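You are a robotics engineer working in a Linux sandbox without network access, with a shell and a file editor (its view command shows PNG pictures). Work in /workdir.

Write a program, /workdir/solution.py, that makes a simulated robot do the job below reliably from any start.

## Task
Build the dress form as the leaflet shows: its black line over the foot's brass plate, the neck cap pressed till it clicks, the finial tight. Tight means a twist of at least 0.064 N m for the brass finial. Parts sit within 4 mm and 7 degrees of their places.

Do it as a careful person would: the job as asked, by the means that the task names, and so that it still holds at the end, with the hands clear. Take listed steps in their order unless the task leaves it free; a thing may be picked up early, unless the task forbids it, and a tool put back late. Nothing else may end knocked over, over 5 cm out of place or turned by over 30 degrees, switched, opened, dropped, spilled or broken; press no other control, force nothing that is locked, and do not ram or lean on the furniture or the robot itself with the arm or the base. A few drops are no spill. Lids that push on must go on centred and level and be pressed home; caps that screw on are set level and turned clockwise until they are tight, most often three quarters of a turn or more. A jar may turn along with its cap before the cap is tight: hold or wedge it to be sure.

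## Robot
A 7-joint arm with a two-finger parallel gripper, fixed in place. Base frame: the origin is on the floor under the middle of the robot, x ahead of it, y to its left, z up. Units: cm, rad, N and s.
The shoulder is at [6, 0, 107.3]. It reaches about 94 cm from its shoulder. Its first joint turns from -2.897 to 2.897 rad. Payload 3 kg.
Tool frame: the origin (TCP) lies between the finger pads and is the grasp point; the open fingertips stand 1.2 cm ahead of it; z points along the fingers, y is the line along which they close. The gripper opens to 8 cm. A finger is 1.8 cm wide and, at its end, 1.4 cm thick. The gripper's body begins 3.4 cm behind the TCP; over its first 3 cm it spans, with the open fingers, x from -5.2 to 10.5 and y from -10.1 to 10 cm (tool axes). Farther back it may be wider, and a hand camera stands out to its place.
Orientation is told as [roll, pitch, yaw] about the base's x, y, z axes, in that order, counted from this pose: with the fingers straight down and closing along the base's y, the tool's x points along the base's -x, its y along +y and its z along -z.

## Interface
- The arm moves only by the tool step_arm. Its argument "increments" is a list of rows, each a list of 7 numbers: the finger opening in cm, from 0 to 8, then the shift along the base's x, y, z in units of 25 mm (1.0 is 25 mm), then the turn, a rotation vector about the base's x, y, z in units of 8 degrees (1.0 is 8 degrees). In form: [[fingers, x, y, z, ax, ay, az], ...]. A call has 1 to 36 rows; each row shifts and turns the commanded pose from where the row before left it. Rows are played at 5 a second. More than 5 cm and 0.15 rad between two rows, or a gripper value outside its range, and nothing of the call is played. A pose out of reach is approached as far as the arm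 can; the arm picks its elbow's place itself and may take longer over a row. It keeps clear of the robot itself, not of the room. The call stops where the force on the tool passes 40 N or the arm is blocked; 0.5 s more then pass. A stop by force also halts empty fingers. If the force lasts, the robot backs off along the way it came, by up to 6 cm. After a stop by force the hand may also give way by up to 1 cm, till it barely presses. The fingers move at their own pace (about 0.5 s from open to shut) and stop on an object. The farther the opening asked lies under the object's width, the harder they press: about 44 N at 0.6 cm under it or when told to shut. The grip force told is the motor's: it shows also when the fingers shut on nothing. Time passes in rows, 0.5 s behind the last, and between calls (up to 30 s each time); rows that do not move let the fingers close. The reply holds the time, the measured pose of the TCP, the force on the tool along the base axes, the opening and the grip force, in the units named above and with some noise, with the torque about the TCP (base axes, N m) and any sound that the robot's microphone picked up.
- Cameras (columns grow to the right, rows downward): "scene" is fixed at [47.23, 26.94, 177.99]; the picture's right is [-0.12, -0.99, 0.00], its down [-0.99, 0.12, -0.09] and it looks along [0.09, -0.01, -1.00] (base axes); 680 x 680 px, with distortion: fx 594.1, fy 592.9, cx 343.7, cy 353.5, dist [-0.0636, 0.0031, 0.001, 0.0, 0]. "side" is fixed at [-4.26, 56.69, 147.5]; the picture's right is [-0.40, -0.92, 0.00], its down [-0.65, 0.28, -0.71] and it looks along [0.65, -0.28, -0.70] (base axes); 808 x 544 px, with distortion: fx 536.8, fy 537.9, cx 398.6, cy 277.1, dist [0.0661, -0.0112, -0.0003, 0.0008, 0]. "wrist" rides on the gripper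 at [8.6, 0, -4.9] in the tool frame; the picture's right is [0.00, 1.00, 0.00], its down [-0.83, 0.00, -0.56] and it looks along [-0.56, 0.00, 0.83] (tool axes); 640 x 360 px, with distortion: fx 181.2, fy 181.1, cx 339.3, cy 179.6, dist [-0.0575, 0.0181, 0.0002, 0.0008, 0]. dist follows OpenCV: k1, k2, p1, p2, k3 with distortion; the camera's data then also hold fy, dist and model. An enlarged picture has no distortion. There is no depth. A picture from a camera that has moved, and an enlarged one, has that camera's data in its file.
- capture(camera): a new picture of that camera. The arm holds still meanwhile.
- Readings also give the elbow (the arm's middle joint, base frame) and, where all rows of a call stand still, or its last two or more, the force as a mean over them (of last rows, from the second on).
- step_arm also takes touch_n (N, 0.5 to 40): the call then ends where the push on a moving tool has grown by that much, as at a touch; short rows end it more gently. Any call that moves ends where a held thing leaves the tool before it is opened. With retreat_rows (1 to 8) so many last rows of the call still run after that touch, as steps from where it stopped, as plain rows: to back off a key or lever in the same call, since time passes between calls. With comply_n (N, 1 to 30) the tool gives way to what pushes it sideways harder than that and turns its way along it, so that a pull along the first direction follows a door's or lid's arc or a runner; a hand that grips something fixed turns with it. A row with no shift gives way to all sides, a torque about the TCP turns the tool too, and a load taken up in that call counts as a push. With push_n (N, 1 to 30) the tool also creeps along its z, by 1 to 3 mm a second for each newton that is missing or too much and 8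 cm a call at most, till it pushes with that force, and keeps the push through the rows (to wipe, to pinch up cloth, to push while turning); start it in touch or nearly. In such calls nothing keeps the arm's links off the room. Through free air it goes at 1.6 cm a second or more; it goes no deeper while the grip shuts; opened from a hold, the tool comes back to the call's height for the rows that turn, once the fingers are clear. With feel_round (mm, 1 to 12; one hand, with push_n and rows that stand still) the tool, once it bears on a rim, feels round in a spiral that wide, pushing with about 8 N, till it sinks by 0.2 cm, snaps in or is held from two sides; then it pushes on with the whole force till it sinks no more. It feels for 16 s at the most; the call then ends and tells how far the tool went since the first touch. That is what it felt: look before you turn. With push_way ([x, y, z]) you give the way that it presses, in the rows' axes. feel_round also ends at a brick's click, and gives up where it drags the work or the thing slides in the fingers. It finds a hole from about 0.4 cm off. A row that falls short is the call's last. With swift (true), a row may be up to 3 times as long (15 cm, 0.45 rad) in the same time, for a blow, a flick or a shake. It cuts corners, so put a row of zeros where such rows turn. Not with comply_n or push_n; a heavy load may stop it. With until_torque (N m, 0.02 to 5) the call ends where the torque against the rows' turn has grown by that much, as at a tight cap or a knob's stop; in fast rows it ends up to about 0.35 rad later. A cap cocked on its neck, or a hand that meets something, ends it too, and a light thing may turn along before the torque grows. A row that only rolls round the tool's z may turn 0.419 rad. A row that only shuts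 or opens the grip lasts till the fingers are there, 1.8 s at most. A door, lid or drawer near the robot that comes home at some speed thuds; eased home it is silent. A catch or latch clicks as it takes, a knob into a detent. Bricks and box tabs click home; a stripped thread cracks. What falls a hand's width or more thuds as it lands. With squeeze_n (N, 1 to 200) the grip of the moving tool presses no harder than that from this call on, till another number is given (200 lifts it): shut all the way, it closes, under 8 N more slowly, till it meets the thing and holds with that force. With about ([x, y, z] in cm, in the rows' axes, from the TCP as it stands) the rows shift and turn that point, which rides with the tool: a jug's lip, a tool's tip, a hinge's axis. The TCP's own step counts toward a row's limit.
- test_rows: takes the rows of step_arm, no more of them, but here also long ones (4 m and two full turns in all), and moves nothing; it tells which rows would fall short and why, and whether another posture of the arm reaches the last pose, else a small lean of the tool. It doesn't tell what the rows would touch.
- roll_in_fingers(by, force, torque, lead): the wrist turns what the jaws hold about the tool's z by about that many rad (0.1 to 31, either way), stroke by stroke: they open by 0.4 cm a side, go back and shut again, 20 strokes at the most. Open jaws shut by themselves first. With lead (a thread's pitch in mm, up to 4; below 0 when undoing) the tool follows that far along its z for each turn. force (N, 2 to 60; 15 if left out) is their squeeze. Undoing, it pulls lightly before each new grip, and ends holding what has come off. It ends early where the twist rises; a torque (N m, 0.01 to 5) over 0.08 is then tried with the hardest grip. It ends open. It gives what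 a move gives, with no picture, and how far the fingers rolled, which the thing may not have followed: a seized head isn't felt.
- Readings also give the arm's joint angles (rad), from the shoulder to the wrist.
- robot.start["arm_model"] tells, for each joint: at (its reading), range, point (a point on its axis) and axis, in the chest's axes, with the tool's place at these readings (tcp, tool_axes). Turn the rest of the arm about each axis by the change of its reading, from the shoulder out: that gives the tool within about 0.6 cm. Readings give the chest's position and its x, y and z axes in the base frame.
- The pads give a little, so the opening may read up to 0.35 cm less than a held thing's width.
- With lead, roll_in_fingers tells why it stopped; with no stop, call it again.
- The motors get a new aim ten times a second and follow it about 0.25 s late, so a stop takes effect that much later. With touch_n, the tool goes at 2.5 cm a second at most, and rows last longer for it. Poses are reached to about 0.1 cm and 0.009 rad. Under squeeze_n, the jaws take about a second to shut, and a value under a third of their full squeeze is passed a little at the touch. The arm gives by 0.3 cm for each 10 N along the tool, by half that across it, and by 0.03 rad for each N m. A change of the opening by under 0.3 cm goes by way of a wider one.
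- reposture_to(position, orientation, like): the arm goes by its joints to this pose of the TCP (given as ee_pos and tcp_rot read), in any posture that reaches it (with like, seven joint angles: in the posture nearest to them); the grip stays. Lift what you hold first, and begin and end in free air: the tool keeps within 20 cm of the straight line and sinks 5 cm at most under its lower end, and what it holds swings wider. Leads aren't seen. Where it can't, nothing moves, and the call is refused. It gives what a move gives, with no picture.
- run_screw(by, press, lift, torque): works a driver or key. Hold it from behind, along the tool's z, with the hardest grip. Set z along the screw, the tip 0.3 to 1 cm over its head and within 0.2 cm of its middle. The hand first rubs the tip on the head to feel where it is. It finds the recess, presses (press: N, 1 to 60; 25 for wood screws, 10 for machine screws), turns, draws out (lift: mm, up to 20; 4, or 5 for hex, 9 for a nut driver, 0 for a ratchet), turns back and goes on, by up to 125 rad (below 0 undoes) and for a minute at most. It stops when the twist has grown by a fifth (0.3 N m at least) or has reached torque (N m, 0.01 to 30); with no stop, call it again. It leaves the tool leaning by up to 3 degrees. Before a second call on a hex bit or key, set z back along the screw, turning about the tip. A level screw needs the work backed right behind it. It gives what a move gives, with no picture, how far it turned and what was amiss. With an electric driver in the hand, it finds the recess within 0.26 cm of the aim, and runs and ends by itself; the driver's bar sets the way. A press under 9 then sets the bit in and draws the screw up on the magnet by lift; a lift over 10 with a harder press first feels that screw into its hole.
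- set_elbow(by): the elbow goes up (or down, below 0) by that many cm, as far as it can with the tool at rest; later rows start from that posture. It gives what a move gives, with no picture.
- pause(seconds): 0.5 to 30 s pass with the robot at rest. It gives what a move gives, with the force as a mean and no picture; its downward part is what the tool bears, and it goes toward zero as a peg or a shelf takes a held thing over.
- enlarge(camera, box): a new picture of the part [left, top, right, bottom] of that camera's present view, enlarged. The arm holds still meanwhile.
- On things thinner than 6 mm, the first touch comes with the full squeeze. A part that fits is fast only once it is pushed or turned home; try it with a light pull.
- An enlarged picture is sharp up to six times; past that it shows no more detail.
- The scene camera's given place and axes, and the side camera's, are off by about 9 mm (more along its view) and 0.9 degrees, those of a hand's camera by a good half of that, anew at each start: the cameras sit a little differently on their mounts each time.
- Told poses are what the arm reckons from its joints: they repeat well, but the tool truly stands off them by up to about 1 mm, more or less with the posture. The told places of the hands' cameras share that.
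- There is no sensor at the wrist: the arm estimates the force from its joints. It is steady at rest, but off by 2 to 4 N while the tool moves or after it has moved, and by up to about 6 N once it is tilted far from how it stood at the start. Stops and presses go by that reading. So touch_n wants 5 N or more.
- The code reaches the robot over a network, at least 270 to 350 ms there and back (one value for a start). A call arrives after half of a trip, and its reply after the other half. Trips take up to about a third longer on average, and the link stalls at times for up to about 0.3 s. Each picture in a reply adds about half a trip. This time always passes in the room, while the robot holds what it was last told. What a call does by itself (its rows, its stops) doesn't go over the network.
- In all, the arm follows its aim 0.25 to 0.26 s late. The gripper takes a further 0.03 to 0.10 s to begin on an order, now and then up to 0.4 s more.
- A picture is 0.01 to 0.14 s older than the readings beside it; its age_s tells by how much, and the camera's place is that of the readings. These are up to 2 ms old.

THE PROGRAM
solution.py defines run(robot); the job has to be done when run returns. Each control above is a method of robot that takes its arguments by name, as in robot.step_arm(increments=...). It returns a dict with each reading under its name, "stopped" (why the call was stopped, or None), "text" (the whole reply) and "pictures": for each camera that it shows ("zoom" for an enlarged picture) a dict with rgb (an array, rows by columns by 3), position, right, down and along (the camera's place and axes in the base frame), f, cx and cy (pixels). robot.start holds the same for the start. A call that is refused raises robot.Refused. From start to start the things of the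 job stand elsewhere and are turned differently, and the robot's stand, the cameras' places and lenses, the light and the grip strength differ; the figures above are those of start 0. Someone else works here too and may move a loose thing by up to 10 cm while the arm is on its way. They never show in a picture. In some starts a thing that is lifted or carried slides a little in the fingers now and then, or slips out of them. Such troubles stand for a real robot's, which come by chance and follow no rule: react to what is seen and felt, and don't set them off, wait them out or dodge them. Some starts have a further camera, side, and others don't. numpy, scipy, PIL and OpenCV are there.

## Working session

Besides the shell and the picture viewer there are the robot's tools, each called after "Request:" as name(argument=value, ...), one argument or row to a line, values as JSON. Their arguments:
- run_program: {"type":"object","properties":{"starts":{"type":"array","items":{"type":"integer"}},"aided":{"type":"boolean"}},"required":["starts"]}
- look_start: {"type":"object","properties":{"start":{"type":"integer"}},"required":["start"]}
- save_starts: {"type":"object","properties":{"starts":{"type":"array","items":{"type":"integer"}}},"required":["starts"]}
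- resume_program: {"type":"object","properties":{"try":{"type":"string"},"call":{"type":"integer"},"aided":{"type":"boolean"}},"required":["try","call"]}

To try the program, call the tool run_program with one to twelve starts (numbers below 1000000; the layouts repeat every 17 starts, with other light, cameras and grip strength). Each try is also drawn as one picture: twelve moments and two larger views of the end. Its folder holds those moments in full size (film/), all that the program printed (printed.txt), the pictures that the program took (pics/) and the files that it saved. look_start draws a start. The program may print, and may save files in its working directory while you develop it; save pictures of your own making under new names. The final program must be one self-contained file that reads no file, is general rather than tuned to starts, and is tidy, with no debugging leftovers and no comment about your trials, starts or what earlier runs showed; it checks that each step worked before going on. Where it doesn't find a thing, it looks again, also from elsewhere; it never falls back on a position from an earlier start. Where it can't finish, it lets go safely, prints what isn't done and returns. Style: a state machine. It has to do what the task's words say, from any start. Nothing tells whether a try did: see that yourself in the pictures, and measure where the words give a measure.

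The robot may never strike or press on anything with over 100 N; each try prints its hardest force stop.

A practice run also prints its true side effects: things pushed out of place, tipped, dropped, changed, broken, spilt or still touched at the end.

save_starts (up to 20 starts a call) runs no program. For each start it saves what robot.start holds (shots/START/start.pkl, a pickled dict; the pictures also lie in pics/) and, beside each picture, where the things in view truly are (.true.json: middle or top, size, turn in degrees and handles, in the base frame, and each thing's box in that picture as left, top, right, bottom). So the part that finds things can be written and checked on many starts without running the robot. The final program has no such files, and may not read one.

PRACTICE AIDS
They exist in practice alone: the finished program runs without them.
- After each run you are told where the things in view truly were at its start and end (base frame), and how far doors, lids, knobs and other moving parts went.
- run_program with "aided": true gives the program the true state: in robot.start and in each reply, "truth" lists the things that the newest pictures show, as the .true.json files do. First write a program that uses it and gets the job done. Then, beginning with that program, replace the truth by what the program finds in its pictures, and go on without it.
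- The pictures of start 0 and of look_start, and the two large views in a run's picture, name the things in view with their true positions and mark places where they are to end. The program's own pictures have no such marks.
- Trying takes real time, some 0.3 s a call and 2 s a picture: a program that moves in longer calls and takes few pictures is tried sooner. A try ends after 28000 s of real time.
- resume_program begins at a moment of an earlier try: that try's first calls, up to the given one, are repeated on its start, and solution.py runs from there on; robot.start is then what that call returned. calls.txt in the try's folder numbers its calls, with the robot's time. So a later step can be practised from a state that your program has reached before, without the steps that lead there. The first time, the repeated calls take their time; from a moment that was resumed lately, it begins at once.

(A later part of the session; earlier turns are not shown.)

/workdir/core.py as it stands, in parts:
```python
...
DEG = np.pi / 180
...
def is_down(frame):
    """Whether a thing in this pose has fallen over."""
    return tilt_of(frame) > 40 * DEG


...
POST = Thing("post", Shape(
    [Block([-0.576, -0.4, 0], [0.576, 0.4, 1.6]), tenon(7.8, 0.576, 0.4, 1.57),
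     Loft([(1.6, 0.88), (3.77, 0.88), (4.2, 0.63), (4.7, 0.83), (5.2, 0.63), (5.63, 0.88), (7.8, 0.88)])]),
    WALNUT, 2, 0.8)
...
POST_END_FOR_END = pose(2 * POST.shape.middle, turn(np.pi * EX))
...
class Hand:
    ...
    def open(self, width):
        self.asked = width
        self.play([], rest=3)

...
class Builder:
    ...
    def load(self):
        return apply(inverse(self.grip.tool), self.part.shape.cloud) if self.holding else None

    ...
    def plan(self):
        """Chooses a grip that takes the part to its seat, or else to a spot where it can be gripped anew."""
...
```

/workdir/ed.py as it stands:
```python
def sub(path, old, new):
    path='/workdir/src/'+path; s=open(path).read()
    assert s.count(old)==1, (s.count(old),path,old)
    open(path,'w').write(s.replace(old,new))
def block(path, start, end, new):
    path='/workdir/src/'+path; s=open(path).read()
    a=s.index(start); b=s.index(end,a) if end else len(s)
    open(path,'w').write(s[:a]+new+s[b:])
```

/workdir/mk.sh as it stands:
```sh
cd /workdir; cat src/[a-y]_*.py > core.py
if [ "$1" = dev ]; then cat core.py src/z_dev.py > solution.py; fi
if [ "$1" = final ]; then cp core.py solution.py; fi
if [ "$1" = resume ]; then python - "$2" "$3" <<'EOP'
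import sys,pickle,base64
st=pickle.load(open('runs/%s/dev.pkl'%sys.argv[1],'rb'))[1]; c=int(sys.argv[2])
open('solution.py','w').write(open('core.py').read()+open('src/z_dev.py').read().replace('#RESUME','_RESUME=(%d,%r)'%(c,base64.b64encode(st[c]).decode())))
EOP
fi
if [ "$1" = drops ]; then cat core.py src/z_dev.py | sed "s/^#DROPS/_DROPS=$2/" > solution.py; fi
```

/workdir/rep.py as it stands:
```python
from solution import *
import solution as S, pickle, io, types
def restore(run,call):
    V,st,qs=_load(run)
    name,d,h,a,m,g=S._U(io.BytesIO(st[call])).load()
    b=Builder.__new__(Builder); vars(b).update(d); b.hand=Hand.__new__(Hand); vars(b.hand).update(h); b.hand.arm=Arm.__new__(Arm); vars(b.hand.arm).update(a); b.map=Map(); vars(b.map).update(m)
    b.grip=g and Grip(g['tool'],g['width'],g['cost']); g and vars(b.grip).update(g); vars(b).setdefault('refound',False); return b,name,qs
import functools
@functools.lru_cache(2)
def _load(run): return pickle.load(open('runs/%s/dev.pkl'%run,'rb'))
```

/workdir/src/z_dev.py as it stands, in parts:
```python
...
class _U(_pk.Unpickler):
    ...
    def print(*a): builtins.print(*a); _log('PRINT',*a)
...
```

Request:
run_program(
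  starts=[300,301,302,303,304,305,306,307,308,309,310,311],
)

```text
start 300: the program ran to its end; ended at 190 s after 106 calls; force stops 0; side effects: none; picture: runs/028_start300/film.png
truly, at the start (base frame, cm): dress form foot middle [57.7, 28.1, 75.2], turned 155.0 degrees; pin cushion middle [44.5, 59.0, 75.7], turned -44.0 degrees; turned post middle [47.2, 41.5, 79.6], turned -45.0 degrees; oval plate middle [27.8, 47.6, 76.2], turned 158.0 degrees; hip section middle [74.8, 19.8, 78.2], turned 99.0 degrees; waist section middle [34.6, 62.2, 77.9], turned -110.0 degrees; bust section middle [45.9, 18.5, 77.1], turned 132.0 degrees; shoulder section middle [51.3, 49.4, 78.1], turned -21.0 degrees; neck cap middle [73.3, 8.6, 75.9], turned 23.0 degrees; brass finial middle [56.3, 8.7, 75.4], turned 31.0 degrees; dress form parts board middle [41.5, 47.2, 75.2], turned -45.0 degrees; dress form leaflet middle [77.7, 50.1, 87.3], turned -45.0 degrees; dress form parts board middle [78.9, 11.2, 74.4], turned -45.0 degrees
truly, at the end (base frame, cm): dress form foot middle [57.7, 28.1, 75.2], turned 155.0 degrees; pin cushion middle [57.7, 28.1, 77.3], turned 175.0 degrees; turned post middle [47.2, 41.5, 79.6], turned -45.0 degrees; oval plate middle [27.8, 47.6, 76.2], turned 158.0 degrees; hip section middle [74.8, 19.8, 78.2], turned 99.0 degrees; waist section middle [34.6, 62.2, 77.9], turned -110.0 degrees; bust section middle [45.9, 18.5, 77.1], turned 132.0 degrees; shoulder section middle [51.3, 49.4, 78.1], turned -21.0 degrees; neck cap middle [73.3, 8.6, 75.9], turned 23.0 degrees; brass finial middle [56.3, 8.7, 75.4], turned 31.0 degrees; dress form parts board middle [41.5, 47.2, 75.2], turned -45.0 degrees; dress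 form leaflet middle [77.7, 50.1, 87.3], turned -45.0 degrees
Traceback (most recent call last):
  File "solution.py", line 2070, in run
    state=b.step(state)
  File "solution.py", line 1398, in step
    return getattr(self, state.name.lower())()
           ~~~~~~~~~~~~~~~~~~~~~~~~~~~~~~~~~^^
  File "solution.py", line 1747, in plan
    self.grip, self.map.measured[self.part], self.staging = self.grip_in(self.room(self.part))
                                                            ~~~~~~~~~~~~^^^^^^^^^^^^^^^^^^^^^^
  File "solution.py", line 1583, in grip_in
    frames += [frames[0] @ POST_END_FOR_END] * fallen_post
              ~~~~~~~~~~~~~~~~~~~~~~~~~~~~~~~^~~~~~~~~~~~~
TypeError: can't multiply sequence by non-int of type 'numpy.bool'

real 250 s, clock 189, calls 106

start 301: the program ran to its end; ended at 164 s after 84 calls; force stops 0; side effects: none; picture: runs/028_start301/film.png
truly, at the start (base frame, cm): dress form foot middle [58.3, 29.3, 75.2], turned -85.0 degrees; pin cushion middle [53.5, 3.8, 75.3], turned -158.0 degrees; turned post middle [43.6, 38.0, 79.6], turned -45.0 degrees; oval plate middle [24.1, 32.6, 75.9], turned 160.0 degrees; hip section middle [82.6, -1.6, 78.2], turned -18.0 degrees; waist section middle [32.0, 38.4, 78.1], turned -50.0 degrees; bust section middle [74.7, 20.3, 77.9], turned 147.0 degrees; shoulder section middle [50.7, 59.8, 77.3], turned -162.0 degrees; neck cap middle [42.2, 19.1, 75.1], turned -64.0 degrees; brass finial middle [50.4, 12.9, 75.4], turned -122.0 degrees; dress form parts board middle [38.0, 43.6, 75.2], turned -45.0 degrees; dress form leaflet middle [77.2, 42.3, 87.3], turned -46.0 degrees
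truly, at the end (base frame, cm): dress form foot middle [58.3, 29.3, 75.2], turned -85.0 degrees; pin cushion middle [58.2, 29.3, 77.3], turned -152.0 degrees; turned post middle [43.6, 38.0, 79.6], turned -45.0 degrees; oval plate middle [24.1, 32.6, 75.9], turned 160.0 degrees; hip section middle [82.6, -1.6, 78.2], turned -18.0 degrees; waist section middle [32.0, 38.4, 78.1], turned -50.0 degrees; bust section middle [74.7, 20.3, 77.9], turned 147.0 degrees; shoulder section middle [50.7, 59.8, 77.3], turned -162.0 degrees; neck cap middle [42.2, 19.1, 75.1], turned -64.0 degrees; brass finial middle [50.4, 12.9, 75.4], turned -122.0 degrees; dress form parts board middle [38.0, 43.6, 75.2], turned -45.0 degrees; dress form leaflet middle [77.2, 42.3, 87.3], turned -46.0 degrees
Traceback (most recent call last):
  File "solution.py", line 2070, in run
    state=b.step(state)
  File "solution.py", line 1398, in step
    return getattr(self, state.name.lower())()
           ~~~~~~~~~~~~~~~~~~~~~~~~~~~~~~~~~^^
  File "solution.py", line 1747, in plan
    self.grip, self.map.measured[self.part], self.staging = self.grip_in(self.room(self.part))
                                                            ~~~~~~~~~~~~^^^^^^^^^^^^^^^^^^^^^^
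  File "solution.py", line 1583, in grip_in
    frames += [frames[0] @ POST_END_FOR_END] * fallen_post
              ~~~~~~~~~~~~~~~~~~~~~~~~~~~~~~~^~~~~~~~~~~~~
TypeError: can't multiply sequence by non-int of type 'numpy.bool'

real 212 s, clock 164, calls 84

start 302: the program ran to its end; ended at 190 s after 97 calls; force stops 0; side effects: none; picture: runs/028_start302/film.png
truly, at the start (base frame, cm): dress form foot middle [39.8, 22.4, 75.2], turned 173.0 degrees; pin cushion middle [22.9, 28.9, 75.4], turned -153.0 degrees; turned post middle [33.0, 41.5, 79.6], turned -45.0 degrees; oval plate middle [10.4, 51.4, 76.2], turned 53.0 degrees; hip section middle [63.0, 23.4, 78.2], turned 49.0 degrees; waist section middle [31.0, 51.1, 78.1], turned 169.0 degrees; bust section middle [47.4, 36.0, 77.1], turned 123.0 degrees; shoulder section middle [38.3, 63.8, 77.3], turned -151.0 degrees; neck cap middle [75.9, 11.1, 75.9], turned 84.0 degrees; brass finial middle [89.0, 12.3, 75.4], turned 160.0 degrees; dress form parts board middle [27.4, 47.2, 75.2], turned -45.0 degrees
truly, at the end (base frame, cm): dress form foot middle [39.8, 22.4, 75.2], turned 173.0 degrees; pin cushion middle [39.7, 22.4, 77.3], turned -158.0 degrees; turned post middle [33.0, 41.5, 79.6], turned -45.0 degrees; oval plate middle [10.4, 51.4, 76.2], turned 53.0 degrees; hip section middle [63.0, 23.4, 78.2], turned 49.0 degrees; waist section middle [31.0, 51.1, 78.1], turned 169.0 degrees; bust section middle [47.4, 36.0, 77.1], turned 123.0 degrees; shoulder section middle [38.3, 63.8, 77.3], turned -151.0 degrees; neck cap middle [75.9, 11.1, 75.9], turned 84.0 degrees; brass finial middle [89.0, 12.3, 75.4], turned 160.0 degrees; dress form parts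 board middle [27.4, 47.2, 75.2], turned -45.0 degrees; dress form leaflet middle [63.5, 49.0, 87.3], turned -43.0 degrees
Traceback (most recent call last):
  File "solution.py", line 2070, in run
    state=b.step(state)
  File "solution.py", line 1398, in step
    return getattr(self, state.name.lower())()
           ~~~~~~~~~~~~~~~~~~~~~~~~~~~~~~~~~^^
  File "solution.py", line 1747, in plan
    self.grip, self.map.measured[self.part], self.staging = self.grip_in(self.room(self.part))
                                                            ~~~~~~~~~~~~^^^^^^^^^^^^^^^^^^^^^^
  File "solution.py", line 1583, in grip_in
    frames += [frames[0] @ POST_END_FOR_END] * fallen_post
              ~~~~~~~~~~~~~~~~~~~~~~~~~~~~~~~^~~~~~~~~~~~~
TypeError: can't multiply sequence by non-int of type 'numpy.bool'

real 245 s, clock 189, calls 97

start 303: the program ran to its end; ended at 167 s after 84 calls; force stops 0; side effects: none; picture: runs/028_start303/film.png
truly, at the start (base frame, cm): dress form foot middle [59.6, 41.0, 75.2], turned -112.0 degrees; pin cushion middle [34.0, 45.9, 75.7], turned -154.0 degrees; turned post middle [43.8, 52.0, 79.6], turned -39.0 degrees; oval plate middle [48.5, 33.2, 75.4], turned -34.0 degrees; hip section middle [64.2, 9.2, 78.1], turned -143.0 degrees; waist section middle [37.8, 75.1, 78.1], turned -30.0 degrees; bust section middle [69.5, 30.3, 77.9], turned 137.0 degrees; shoulder section middle [44.8, 64.4, 78.1], turned -144.0 degrees; neck cap middle [77.5, 10.4, 75.9], turned -77.0 degrees; brass finial middle [49.8, 22.5, 75.4], turned 31.0 degrees; dress form parts board middle [37.6, 57.1, 75.2], turned -39.0 degrees; dress form parts board middle [74.2, 20.9, 74.4], turned -47.0 degrees
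truly, at the end (base frame, cm): dress form foot middle [59.6, 41.0, 75.2], turned -112.0 degrees; pin cushion middle [59.6, 41.0, 77.3], turned 49.0 degrees; turned post middle [43.8, 52.0, 79.6], turned -39.0 degrees; oval plate middle [48.5, 33.2, 75.4], turned -34.0 degrees; hip section middle [64.2, 9.2, 78.1], turned -143.0 degrees; waist section middle [37.8, 75.1, 78.1], turned -30.0 degrees; bust section middle [69.5, 30.3, 77.9], turned 137.0 degrees; shoulder section middle [44.8, 64.4, 78.1], turned -144.0 degrees; neck cap middle [77.5, 10.4, 75.9], turned -77.0 degrees; brass finial middle [49.8, 22.5, 75.4], turned 31.0 degrees; dress form parts board middle [37.6, 57.1, 75.2], turned -39.0 degrees; dress form leaflet middle [75.4, 58.5, 87.3], turned -45.0 degrees; dress form parts board middle [74.2, 20.9, 74.4], turned -47.0 degrees
Traceback (most recent call last):
  File "solution.py", line 2070, in run
    state=b.step(state)
  File "solution.py", line 1398, in step
    return getattr(self, state.name.lower())()
           ~~~~~~~~~~~~~~~~~~~~~~~~~~~~~~~~~^^
  File "solution.py", line 1747, in plan
    self.grip, self.map.measured[self.part], self.staging = self.grip_in(self.room(self.part))
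                                                            ~~~~~~~~~~~~^^^^^^^^^^^^^^^^^^^^^^
  File "solution.py", line 1583, in grip_in
    frames += [frames[0] @ POST_END_FOR_END] * fallen_post
              ~~~~~~~~~~~~~~~~~~~~~~~~~~~~~~~^~~~~~~~~~~~~
TypeError: can't multiply sequence by non-int of type 'numpy.bool'

real 225 s, clock 167, calls 84

start 304: the program ran to its end; ended at 272 s after 136 calls; force stops 0; side effects: none; picture: runs/028_start304/film.png
truly, at the start (base frame, cm): dress form foot middle [45.2, 36.4, 75.2], turned -127.0 degrees; pin cushion middle [37.9, 25.6, 74.9], turned 42.0 degrees; turned post middle [36.9, 51.9, 79.6], turned -47.0 degrees; oval plate middle [16.7, 62.2, 76.2], turned 46.0 degrees; hip section middle [63.0, 2.9, 78.0], turned -114.0 degrees; waist section middle [25.5, 43.9, 78.1], turned -121.0 degrees; bust section middle [70.9, 31.5, 77.9], turned 170.0 degrees; shoulder section middle [30.9, 63.7, 78.1], turned -12.0 degrees; neck cap middle [57.1, 42.0, 75.1], turned 40.0 degrees; brass finial middle [43.0, 21.2, 75.4], turned 177.0 degrees; dress form parts board middle [68.5, 20.6, 74.4], turned -44.0 degrees
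truly, at the end (base frame, cm): dress form foot middle [45.2, 36.4, 75.2], turned -127.0 degrees; pin cushion middle [45.1, 36.5, 77.3], turned 123.0 degrees; turned post middle [36.9, 51.9, 79.6], turned -47.0 degrees; oval plate middle [16.7, 62.2, 76.2], turned 46.0 degrees; hip section middle [63.0, 2.9, 78.0], turned -114.0 degrees; waist section middle [25.5, 43.9, 78.1], turned -121.0 degrees; bust section middle [70.9, 31.5, 77.9], turned 170.0 degrees; shoulder section middle [30.9, 63.7, 78.1], turned -12.0 degrees; neck cap middle [58.2, 20.3, 75.9], turned 10.0 degrees; brass finial middle [43.0, 21.2, 75.4], turned 177.0 degrees; dress form parts board middle [31.4, 57.8, 75.2], turned -47.0 degrees; dress form leaflet middle [69.9, 57.8, 87.3], turned -47.0 degrees
Traceback (most recent call last):
  File "solution.py", line 2070, in run
    state=b.step(state)
  File "solution.py", line 1398, in step
    return getattr(self, state.name.lower())()
           ~~~~~~~~~~~~~~~~~~~~~~~~~~~~~~~~~^^
  File "solution.py", line 1747, in plan
    self.grip, self.map.measured[self.part], self.staging = self.grip_in(self.room(self.part))
                                                            ~~~~~~~~~~~~^^^^^^^^^^^^^^^^^^^^^^
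  File "solution.py", line 1583, in grip_in
    frames += [frames[0] @ POST_END_FOR_END] * fallen_post
              ~~~~~~~~~~~~~~~~~~~~~~~~~~~~~~~^~~~~~~~~~~~~
TypeError: can't multiply sequence by non-int of type 'numpy.bool'

real 353 s, clock 272, calls 136

start 305: the program ran to its end; ended at 164 s after 79 calls; force stops 0; side effects: none; picture: runs/028_start305/film.png
truly, at the start (base frame, cm): dress form foot middle [58.4, 26.2, 75.2], turned 73.0 degrees; pin cushion middle [33.1, 39.3, 75.7], turned -164.0 degrees; turned post middle [47.2, 41.5, 79.6], turned -45.0 degrees; oval plate middle [54.7, 40.5, 76.2], turned 53.0 degrees; hip section middle [84.6, 7.9, 78.2], turned -132.0 degrees; waist section middle [33.6, 54.2, 78.1], turned -77.0 degrees; bust section middle [50.5, 14.5, 77.1], turned -63.0 degrees; shoulder section middle [50.0, 61.1, 77.9], turned 13.0 degrees; neck cap middle [75.4, -4.9, 75.9], turned -59.0 degrees; brass finial middle [59.1, -1.3, 75.1], turned -48.0 degrees; dress form parts board middle [78.9, 8.3, 74.4], turned -45.0 degrees
truly, at the end (base frame, cm): dress form foot middle [58.4, 26.2, 75.2], turned 73.0 degrees; pin cushion middle [58.4, 26.2, 77.3], turned 59.0 degrees; turned post middle [47.2, 41.5, 79.6], turned -45.0 degrees; oval plate middle [54.7, 40.5, 76.2], turned 53.0 degrees; hip section middle [84.6, 7.9, 78.2], turned -132.0 degrees; waist section middle [33.6, 54.2, 78.1], turned -77.0 degrees; bust section middle [50.5, 14.5, 77.1], turned -63.0 degrees; shoulder section middle [50.0, 61.1, 77.9], turned 13.0 degrees; neck cap middle [75.4, -4.9, 75.9], turned -59.0 degrees; brass finial middle [59.1, -1.3, 75.1], turned -48.0 degrees; dress form parts board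 middle [41.5, 47.2, 75.2], turned -45.0 degrees; dress form leaflet middle [79.9, 47.4, 87.3], turned -48.0 degrees
Traceback (most recent call last):
  File "solution.py", line 2070, in run
    state=b.step(state)
  File "solution.py", line 1398, in step
    return getattr(self, state.name.lower())()
           ~~~~~~~~~~~~~~~~~~~~~~~~~~~~~~~~~^^
  File "solution.py", line 1747, in plan
    self.grip, self.map.measured[self.part], self.staging = self.grip_in(self.room(self.part))
                                                            ~~~~~~~~~~~~^^^^^^^^^^^^^^^^^^^^^^
  File "solution.py", line 1583, in grip_in
    frames += [frames[0] @ POST_END_FOR_END] * fallen_post
              ~~~~~~~~~~~~~~~~~~~~~~~~~~~~~~~^~~~~~~~~~~~~
TypeError: can't multiply sequence by non-int of type 'numpy.bool'

real 236 s, clock 164, calls 79

start 306: the program ran to its end; ended at 169 s after 88 calls; force stops 0; side effects: none; picture: runs/028_start306/film.png
truly, at the start (base frame, cm): dress form foot middle [60.0, 36.6, 75.2], turned 71.0 degrees; pin cushion middle [53.7, 52.5, 75.7], turned -72.0 degrees; turned post middle [47.0, 48.9, 79.6], turned -45.0 degrees; oval plate middle [39.0, 61.2, 76.2], turned -147.0 degrees; hip section middle [82.1, 8.5, 78.2], turned -114.0 degrees; waist section middle [27.3, 41.8, 77.3], turned 155.0 degrees; bust section middle [71.5, 25.2, 77.9], turned 110.0 degrees; shoulder section middle [51.1, 68.6, 77.8], turned -102.0 degrees; neck cap middle [58.0, 10.2, 75.1], turned 83.0 degrees; brass finial middle [90.9, 21.5, 76.2], turned -8.0 degrees; dress form parts board middle [41.4, 54.6, 75.2], turned -45.0 degrees
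truly, at the end (base frame, cm): dress form foot middle [60.0, 36.6, 75.2], turned 71.0 degrees; pin cushion middle [60.0, 36.7, 77.3], turned -120.0 degrees; turned post middle [47.0, 48.9, 79.6], turned -45.0 degrees; oval plate middle [39.0, 61.2, 76.2], turned -147.0 degrees; hip section middle [82.1, 8.5, 78.2], turned -114.0 degrees; waist section middle [27.3, 41.8, 77.3], turned 155.0 degrees; bust section middle [71.5, 25.2, 77.9], turned 110.0 degrees; shoulder section middle [51.1, 68.6, 77.8], turned -102.0 degrees; neck cap middle [58.0, 10.2, 75.1], turned 83.0 degrees; brass finial middle [90.9, 21.5, 76.2], turned -8.0 degrees; dress form parts board middle [41.4, 54.6, 75.2], turned -45.0 degrees; dress form leaflet middle [80.3, 53.8, 87.3], turned -42.0 degrees
Traceback (most recent call last):
  File "solution.py", line 2070, in run
    state=b.step(state)
  File "solution.py", line 1398, in step
    return getattr(self, state.name.lower())()
           ~~~~~~~~~~~~~~~~~~~~~~~~~~~~~~~~~^^
  File "solution.py", line 1747, in plan
    self.grip, self.map.measured[self.part], self.staging = self.grip_in(self.room(self.part))
                                                            ~~~~~~~~~~~~^^^^^^^^^^^^^^^^^^^^^^
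  File "solution.py", line 1583, in grip_in
    frames += [frames[0] @ POST_END_FOR_END] * fallen_post
              ~~~~~~~~~~~~~~~~~~~~~~~~~~~~~~~^~~~~~~~~~~~~
TypeError: can't multiply sequence by non-int of type 'numpy.bool'

real 218 s, clock 168, calls 88

start 307: the program ran to its end; ended at 329 s after 167 calls; force stops 0; side effects: none; picture: runs/028_start307/film.png
truly, at the start (base frame, cm): dress form foot middle [60.1, 48.0, 75.2], turned -105.0 degrees; pin cushion middle [48.6, 36.5, 74.9], turned -23.0 degrees; turned post middle [43.6, 59.2, 79.6], turned -45.0 degrees; oval plate middle [19.0, 66.8, 76.2], turned 10.0 degrees; hip section middle [87.5, 26.1, 78.2], turned 5.0 degrees; waist section middle [49.0, 64.1, 78.1], turned -134.0 degrees; bust section middle [78.5, 16.2, 77.9], turned 130.0 degrees; shoulder section middle [34.9, 77.0, 78.1], turned -67.0 degrees; neck cap middle [59.2, 16.5, 75.1], turned -81.0 degrees; brass finial middle [76.4, 37.5, 76.2], turned 160.0 degrees; dress form parts board middle [74.7, 28.1, 74.4], turned -45.0 degrees
truly, at the end (base frame, cm): dress form foot middle [60.1, 48.0, 75.2], turned -105.0 degrees; pin cushion middle [60.1, 48.0, 77.3], turned -79.0 degrees; turned post middle [43.6, 59.2, 79.6], turned -45.0 degrees; oval plate middle [19.0, 66.8, 76.2], turned 10.0 degrees; hip section middle [67.2, 29.1, 78.2], turned 29.0 degrees; waist section middle [49.0, 64.1, 78.1], turned -134.0 degrees; bust section middle [78.5, 16.2, 77.9], turned 130.0 degrees; shoulder section middle [34.9, 77.0, 78.1], turned -67.0 degrees; neck cap middle [59.2, 16.5, 75.1], turned -81.0 degrees; brass finial middle [30.8, 57.4, 76.2], turned 37.0 degrees; dress form parts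 board middle [38.0, 64.8, 75.2], turned -45.0 degrees; dress form leaflet middle [73.4, 68.7, 87.3], turned -47.0 degrees
Traceback (most recent call last):
  File "solution.py", line 2070, in run
    state=b.step(state)
  File "solution.py", line 1398, in step
    return getattr(self, state.name.lower())()
           ~~~~~~~~~~~~~~~~~~~~~~~~~~~~~~~~~^^
  File "solution.py", line 1747, in plan
    self.grip, self.map.measured[self.part], self.staging = self.grip_in(self.room(self.part))
                                                            ~~~~~~~~~~~~^^^^^^^^^^^^^^^^^^^^^^
  File "solution.py", line 1583, in grip_in
    frames += [frames[0] @ POST_END_FOR_END] * fallen_post
              ~~~~~~~~~~~~~~~~~~~~~~~~~~~~~~~^~~~~~~~~~~~~
TypeError: can't multiply sequence by non-int of type 'numpy.bool'

real 402 s, clock 329, calls 167

start 308: the program ran to its end; ended at 264 s after 130 calls; force stops 0; side effects: none; picture: runs/028_start308/film.png
truly, at the start (base frame, cm): dress form foot middle [49.6, 27.8, 75.2], turned 24.0 degrees; pin cushion middle [39.9, 19.6, 74.9], turned -115.0 degrees; turned post middle [36.2, 38.0, 79.6], turned -41.0 degrees; oval plate middle [25.2, 57.0, 76.2], turned -79.0 degrees; hip section middle [85.4, 2.9, 78.1], turned 175.0 degrees; waist section middle [27.7, 24.8, 78.0], turned 5.0 degrees; bust section middle [72.8, -4.6, 77.9], turned 152.0 degrees; shoulder section middle [42.1, 47.5, 78.1], turned -54.0 degrees; neck cap middle [55.8, 16.4, 75.9], turned -118.0 degrees; brass finial middle [66.1, 22.0, 76.2], turned -19.0 degrees; dress form parts board middle [65.7, 6.3, 74.4], turned -50.0 degrees
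truly, at the end (base frame, cm): dress form foot middle [49.6, 27.8, 75.2], turned 24.0 degrees; pin cushion middle [49.8, 27.8, 77.3], turned 149.0 degrees; turned post middle [36.2, 38.0, 79.6], turned -41.0 degrees; oval plate middle [25.2, 57.0, 76.2], turned -79.0 degrees; hip section middle [85.4, 2.8, 78.1], turned 175.0 degrees; waist section middle [27.7, 24.8, 78.0], turned 5.0 degrees; bust section middle [72.8, -4.6, 77.9], turned 152.0 degrees; shoulder section middle [42.1, 47.5, 78.1], turned -54.0 degrees; neck cap middle [59.0, 7.1, 75.9], turned 152.0 degrees; brass finial middle [15.7, 42.2, 76.2], turned 41.0 degrees; dress form parts board middle [30.2, 43.3, 75.2], turned -41.0 degrees; dress form leaflet middle [69.0, 44.5, 87.3], turned -48.0 degrees
Traceback (most recent call last):
  File "solution.py", line 2070, in run
    state=b.step(state)
  File "solution.py", line 1398, in step
    return getattr(self, state.name.lower())()
           ~~~~~~~~~~~~~~~~~~~~~~~~~~~~~~~~~^^
  File "solution.py", line 1747, in plan
    self.grip, self.map.measured[self.part], self.staging = self.grip_in(self.room(self.part))
                                                            ~~~~~~~~~~~~^^^^^^^^^^^^^^^^^^^^^^
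  File "solution.py", line 1583, in grip_in
    frames += [frames[0] @ POST_END_FOR_END] * fallen_post
              ~~~~~~~~~~~~~~~~~~~~~~~~~~~~~~~^~~~~~~~~~~~~
TypeError: can't multiply sequence by non-int of type 'numpy.bool'

real 366 s, clock 264, calls 130

start 309: the program ran to its end; ended at 246 s after 128 calls; force stops 0; side effects: none; picture: runs/028_start309/film.png
truly, at the start (base frame, cm): dress form foot middle [52.2, 20.2, 75.2], turned -42.0 degrees; pin cushion middle [47.7, 39.9, 75.7], turned -115.0 degrees; turned post middle [40.1, 34.4, 79.6], turned -45.0 degrees; oval plate middle [15.7, 42.7, 76.2], turned -56.0 degrees; hip section middle [83.2, -0.1, 78.2], turned 37.0 degrees; waist section middle [29.3, 40.1, 78.1], turned 2.0 degrees; bust section middle [72.0, 8.5, 77.9], turned 40.0 degrees; shoulder section middle [33.3, 59.0, 78.1], turned -94.0 degrees; neck cap middle [56.9, 10.7, 75.6], turned -108.0 degrees; brass finial middle [58.2, -10.7, 75.4], turned 176.0 degrees; dress form parts board middle [34.4, 40.1, 75.2], turned -45.0 degrees; dress form leaflet middle [72.2, 39.7, 87.3], turned -43.0 degrees; dress form parts board middle [71.2, 3.3, 74.4], turned -45.0 degrees
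truly, at the end (base frame, cm): dress form foot middle [52.2, 20.2, 75.2], turned -42.0 degrees; pin cushion middle [52.2, 20.2, 77.3], turned 83.0 degrees; turned post middle [40.1, 34.4, 79.6], turned -45.0 degrees; oval plate middle [15.7, 42.7, 76.2], turned -56.0 degrees; hip section middle [83.2, -0.1, 78.2], turned 37.0 degrees; waist section middle [29.3, 40.1, 78.1], turned 2.0 degrees; bust section middle [72.0, 8.5, 77.9], turned 40.0 degrees; shoulder section middle [33.3, 59.0, 78.1], turned -95.0 degrees; neck cap middle [71.3, -11.0, 75.9], turned -9.0 degrees; brass finial middle [58.2, -10.7, 75.4], turned 176.0 degrees; dress form parts board middle [34.4, 40.1, 75.2], turned -45.0 degrees; dress form leaflet middle [72.2, 39.7, 87.3], turned -43.0 degrees
Traceback (most recent call last):
  File "solution.py", line 2070, in run
    state=b.step(state)
  File "solution.py", line 1398, in step
    return getattr(self, state.name.lower())()
           ~~~~~~~~~~~~~~~~~~~~~~~~~~~~~~~~~^^
  File "solution.py", line 1747, in plan
    self.grip, self.map.measured[self.part], self.staging = self.grip_in(self.room(self.part))
                                                            ~~~~~~~~~~~~^^^^^^^^^^^^^^^^^^^^^^
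  File "solution.py", line 1583, in grip_in
    frames += [frames[0] @ POST_END_FOR_END] * fallen_post
              ~~~~~~~~~~~~~~~~~~~~~~~~~~~~~~~^~~~~~~~~~~~~
TypeError: can't multiply sequence by non-int of type 'numpy.bool'

real 304 s, clock 245, calls 128

start 310: the program ran to its end; ended at 167 s after 86 calls; force stops 0; side effects: none; picture: runs/028_start310/film.png
truly, at the start (base frame, cm): dress form foot middle [30.2, 52.9, 75.2], turned -65.0 degrees; pin cushion middle [12.5, 56.5, 75.7], turned 152.0 degrees; turned post middle [11.9, 63.8, 79.6], turned -46.0 degrees; oval plate middle [-5.6, 54.5, 75.4], turned -51.0 degrees; hip section middle [52.4, 28.3, 78.2], turned 60.0 degrees; waist section middle [2.2, 61.2, 78.1], turned 50.0 degrees; bust section middle [47.7, 16.0, 77.9], turned 178.0 degrees; shoulder section middle [15.8, 83.7, 77.8], turned 178.0 degrees; neck cap middle [58.9, 47.1, 75.1], turned -14.0 degrees; brass finial middle [26.0, 38.6, 75.4], turned 167.0 degrees; dress form parts board middle [46.0, 29.8, 74.4], turned -46.0 degrees; dress form leaflet middle [43.6, 69.1, 87.3], turned -45.0 degrees
truly, at the end (base frame, cm): dress form foot middle [30.2, 52.9, 75.2], turned -65.0 degrees; pin cushion middle [30.2, 53.0, 77.3], turned 104.0 degrees; turned post middle [11.9, 63.8, 79.6], turned -46.0 degrees; oval plate middle [-5.6, 54.5, 75.4], turned -51.0 degrees; hip section middle [52.4, 28.3, 78.2], turned 60.0 degrees; waist section middle [2.2, 61.2, 78.1], turned 50.0 degrees; bust section middle [47.7, 16.0, 77.9], turned 178.0 degrees; shoulder section middle [15.8, 83.7, 77.8], turned 178.0 degrees; neck cap middle [58.9, 47.1, 75.1], turned -14.0 degrees; brass finial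 middle [26.0, 38.6, 75.4], turned 167.0 degrees; dress form parts board middle [6.3, 69.5, 75.2], turned -46.0 degrees; dress form leaflet middle [43.6, 69.1, 87.3], turned -45.0 degrees
Traceback (most recent call last):
  File "solution.py", line 2070, in run
    state=b.step(state)
  File "solution.py", line 1398, in step
    return getattr(self, state.name.lower())()
           ~~~~~~~~~~~~~~~~~~~~~~~~~~~~~~~~~^^
  File "solution.py", line 1747, in plan
    self.grip, self.map.measured[self.part], self.staging = self.grip_in(self.room(self.part))
                                                            ~~~~~~~~~~~~^^^^^^^^^^^^^^^^^^^^^^
  File "solution.py", line 1583, in grip_in
    frames += [frames[0] @ POST_END_FOR_END] * fallen_post
              ~~~~~~~~~~~~~~~~~~~~~~~~~~~~~~~^~~~~~~~~~~~~
TypeError: can't multiply sequence by non-int of type 'numpy.bool'

real 219 s, clock 166, calls 86

start 311: the program ran to its end; ended at 159 s after 84 calls; force stops 0; side effects: none; picture: runs/028_start311/film.png
truly, at the start (base frame, cm): dress form foot middle [51.1, 41.1, 75.2], turned 160.0 degrees; pin cushion middle [42.6, 26.7, 74.9], turned 156.0 degrees; turned post middle [33.0, 48.6, 79.6], turned -45.0 degrees; oval plate middle [25.3, 31.7, 75.9], turned 129.0 degrees; hip section middle [82.9, 20.0, 78.1], turned 2.0 degrees; waist section middle [7.2, 52.9, 78.0], turned 63.0 degrees; bust section middle [55.7, 17.8, 77.9], turned 161.0 degrees; shoulder section middle [35.4, 64.9, 78.1], turned 145.0 degrees; neck cap middle [58.4, -3.9, 75.1], turned 64.0 degrees; brass finial middle [35.5, 23.8, 75.4], turned -73.0 degrees; dress form parts board middle [63.5, 16.4, 74.4], turned -40.0 degrees
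truly, at the end (base frame, cm): dress form foot middle [51.1, 41.1, 75.2], turned 160.0 degrees; pin cushion middle [51.2, 41.1, 77.3], turned 16.0 degrees; turned post middle [33.0, 48.6, 79.6], turned -45.0 degrees; oval plate middle [25.3, 31.7, 75.9], turned 129.0 degrees; hip section middle [82.9, 20.0, 78.1], turned 2.0 degrees; waist section middle [7.2, 52.9, 78.0], turned 63.0 degrees; bust section middle [55.7, 17.8, 77.9], turned 161.0 degrees; shoulder section middle [35.4, 64.9, 78.1], turned 145.0 degrees; neck cap middle [58.4, -3.9, 75.1], turned 64.0 degrees; brass finial middle [35.5, 23.8, 75.4], turned -73.0 degrees; dress form parts board middle [27.4, 54.2, 75.2], turned -45.0 degrees; dress form leaflet middle [66.9, 53.2, 87.3], turned -43.0 degrees
Traceback (most recent call last):
  File "solution.py", line 2070, in run
    state=b.step(state)
  File "solution.py", line 1398, in step
    return getattr(self, state.name.lower())()
           ~~~~~~~~~~~~~~~~~~~~~~~~~~~~~~~~~^^
  File "solution.py", line 1747, in plan
    self.grip, self.map.measured[self.part], self.staging = self.grip_in(self.room(self.part))
                                                            ~~~~~~~~~~~~^^^^^^^^^^^^^^^^^^^^^^
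  File "solution.py", line 1583, in grip_in
    frames += [frames[0] @ POST_END_FOR_END] * fallen_post
              ~~~~~~~~~~~~~~~~~~~~~~~~~~~~~~~^~~~~~~~~~~~~
TypeError: can't multiply sequence by non-int of type 'numpy.bool'

real 211 s, clock 159, calls 84
```

```bash
cd /workdir && python - <<'EOF'
from ed import *
block('h_states.py',"""        part, frames = self.part, [self.map[self.part]]
        fallen_post""","""            if best > detour + 2:""","""        part, frames = self.part, [self.map[self.part]]
        if part is POST and is_down(frames[0]):
            frames.append(frames[0] @ POST_END_FOR_END)
        choices = [(True, grips_of, 6 if part is POST else 2), (True, pinches_of, 30)]
        if not self.staging and len(frames) == 1:
            choices.insert(0, (False, grips_of, 0))
        best, result = np.inf, (None, frames[0], self.staging)
        for (staging, ways, detour), frame in itertools.product(choices, frames):
""")
EOF
sh mk.sh dev && cat > t37.py <<'EOF'
# replays stored PLAN states (needs the log: a PLAN is followed by a GRASP at the same call)
from rep import *
import sys,re,time
for run in sys.argv[1:]:
    V,st,_=pickle.load(open('runs/%s/dev.pkl'%run,'rb')); out=[]
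    for c in sorted(st):
        b,name,qs=restore(run,c)
        if name in('GRASP','PLAN') or (name=='INSPECT' and c==159):
            r=b.plan(); out.append('%s:%s%s'%(b.part.name[:3],r.name[0],'%.0f'%(b.grip.pitch/DEG) if b.grip else ''))
    print(run,*out)
EOF
python t37.py 028_start300 026_start198 026_start186 026_start194; python -m pyflakes core.py 2>/dev/null | head
```

```text
028_start300 pin:G0 pos:G0
026_start198 pin:G-0 pin:G0 pos:G-0 pos:G-0 ova:G0 hip:G-0 hip:G-0 hip:G-24 wai:G-12 wai:G-0 bus:G-0 sho:G-0 nec:G0 nec:G0 fin:G-0 fin:G-0
026_start186 pin:G12 pin:G0 pos:G-0 pos:S
026_start194 pin:G0 pos:G0 ova:G0 hip:G0 hip:G0 hip:G-0 wai:G-0 wai:G0 bus:G-0 bus:G-0 sho:G0 nec:G0 nec:G0 fin:G-0 fin:G-0
```

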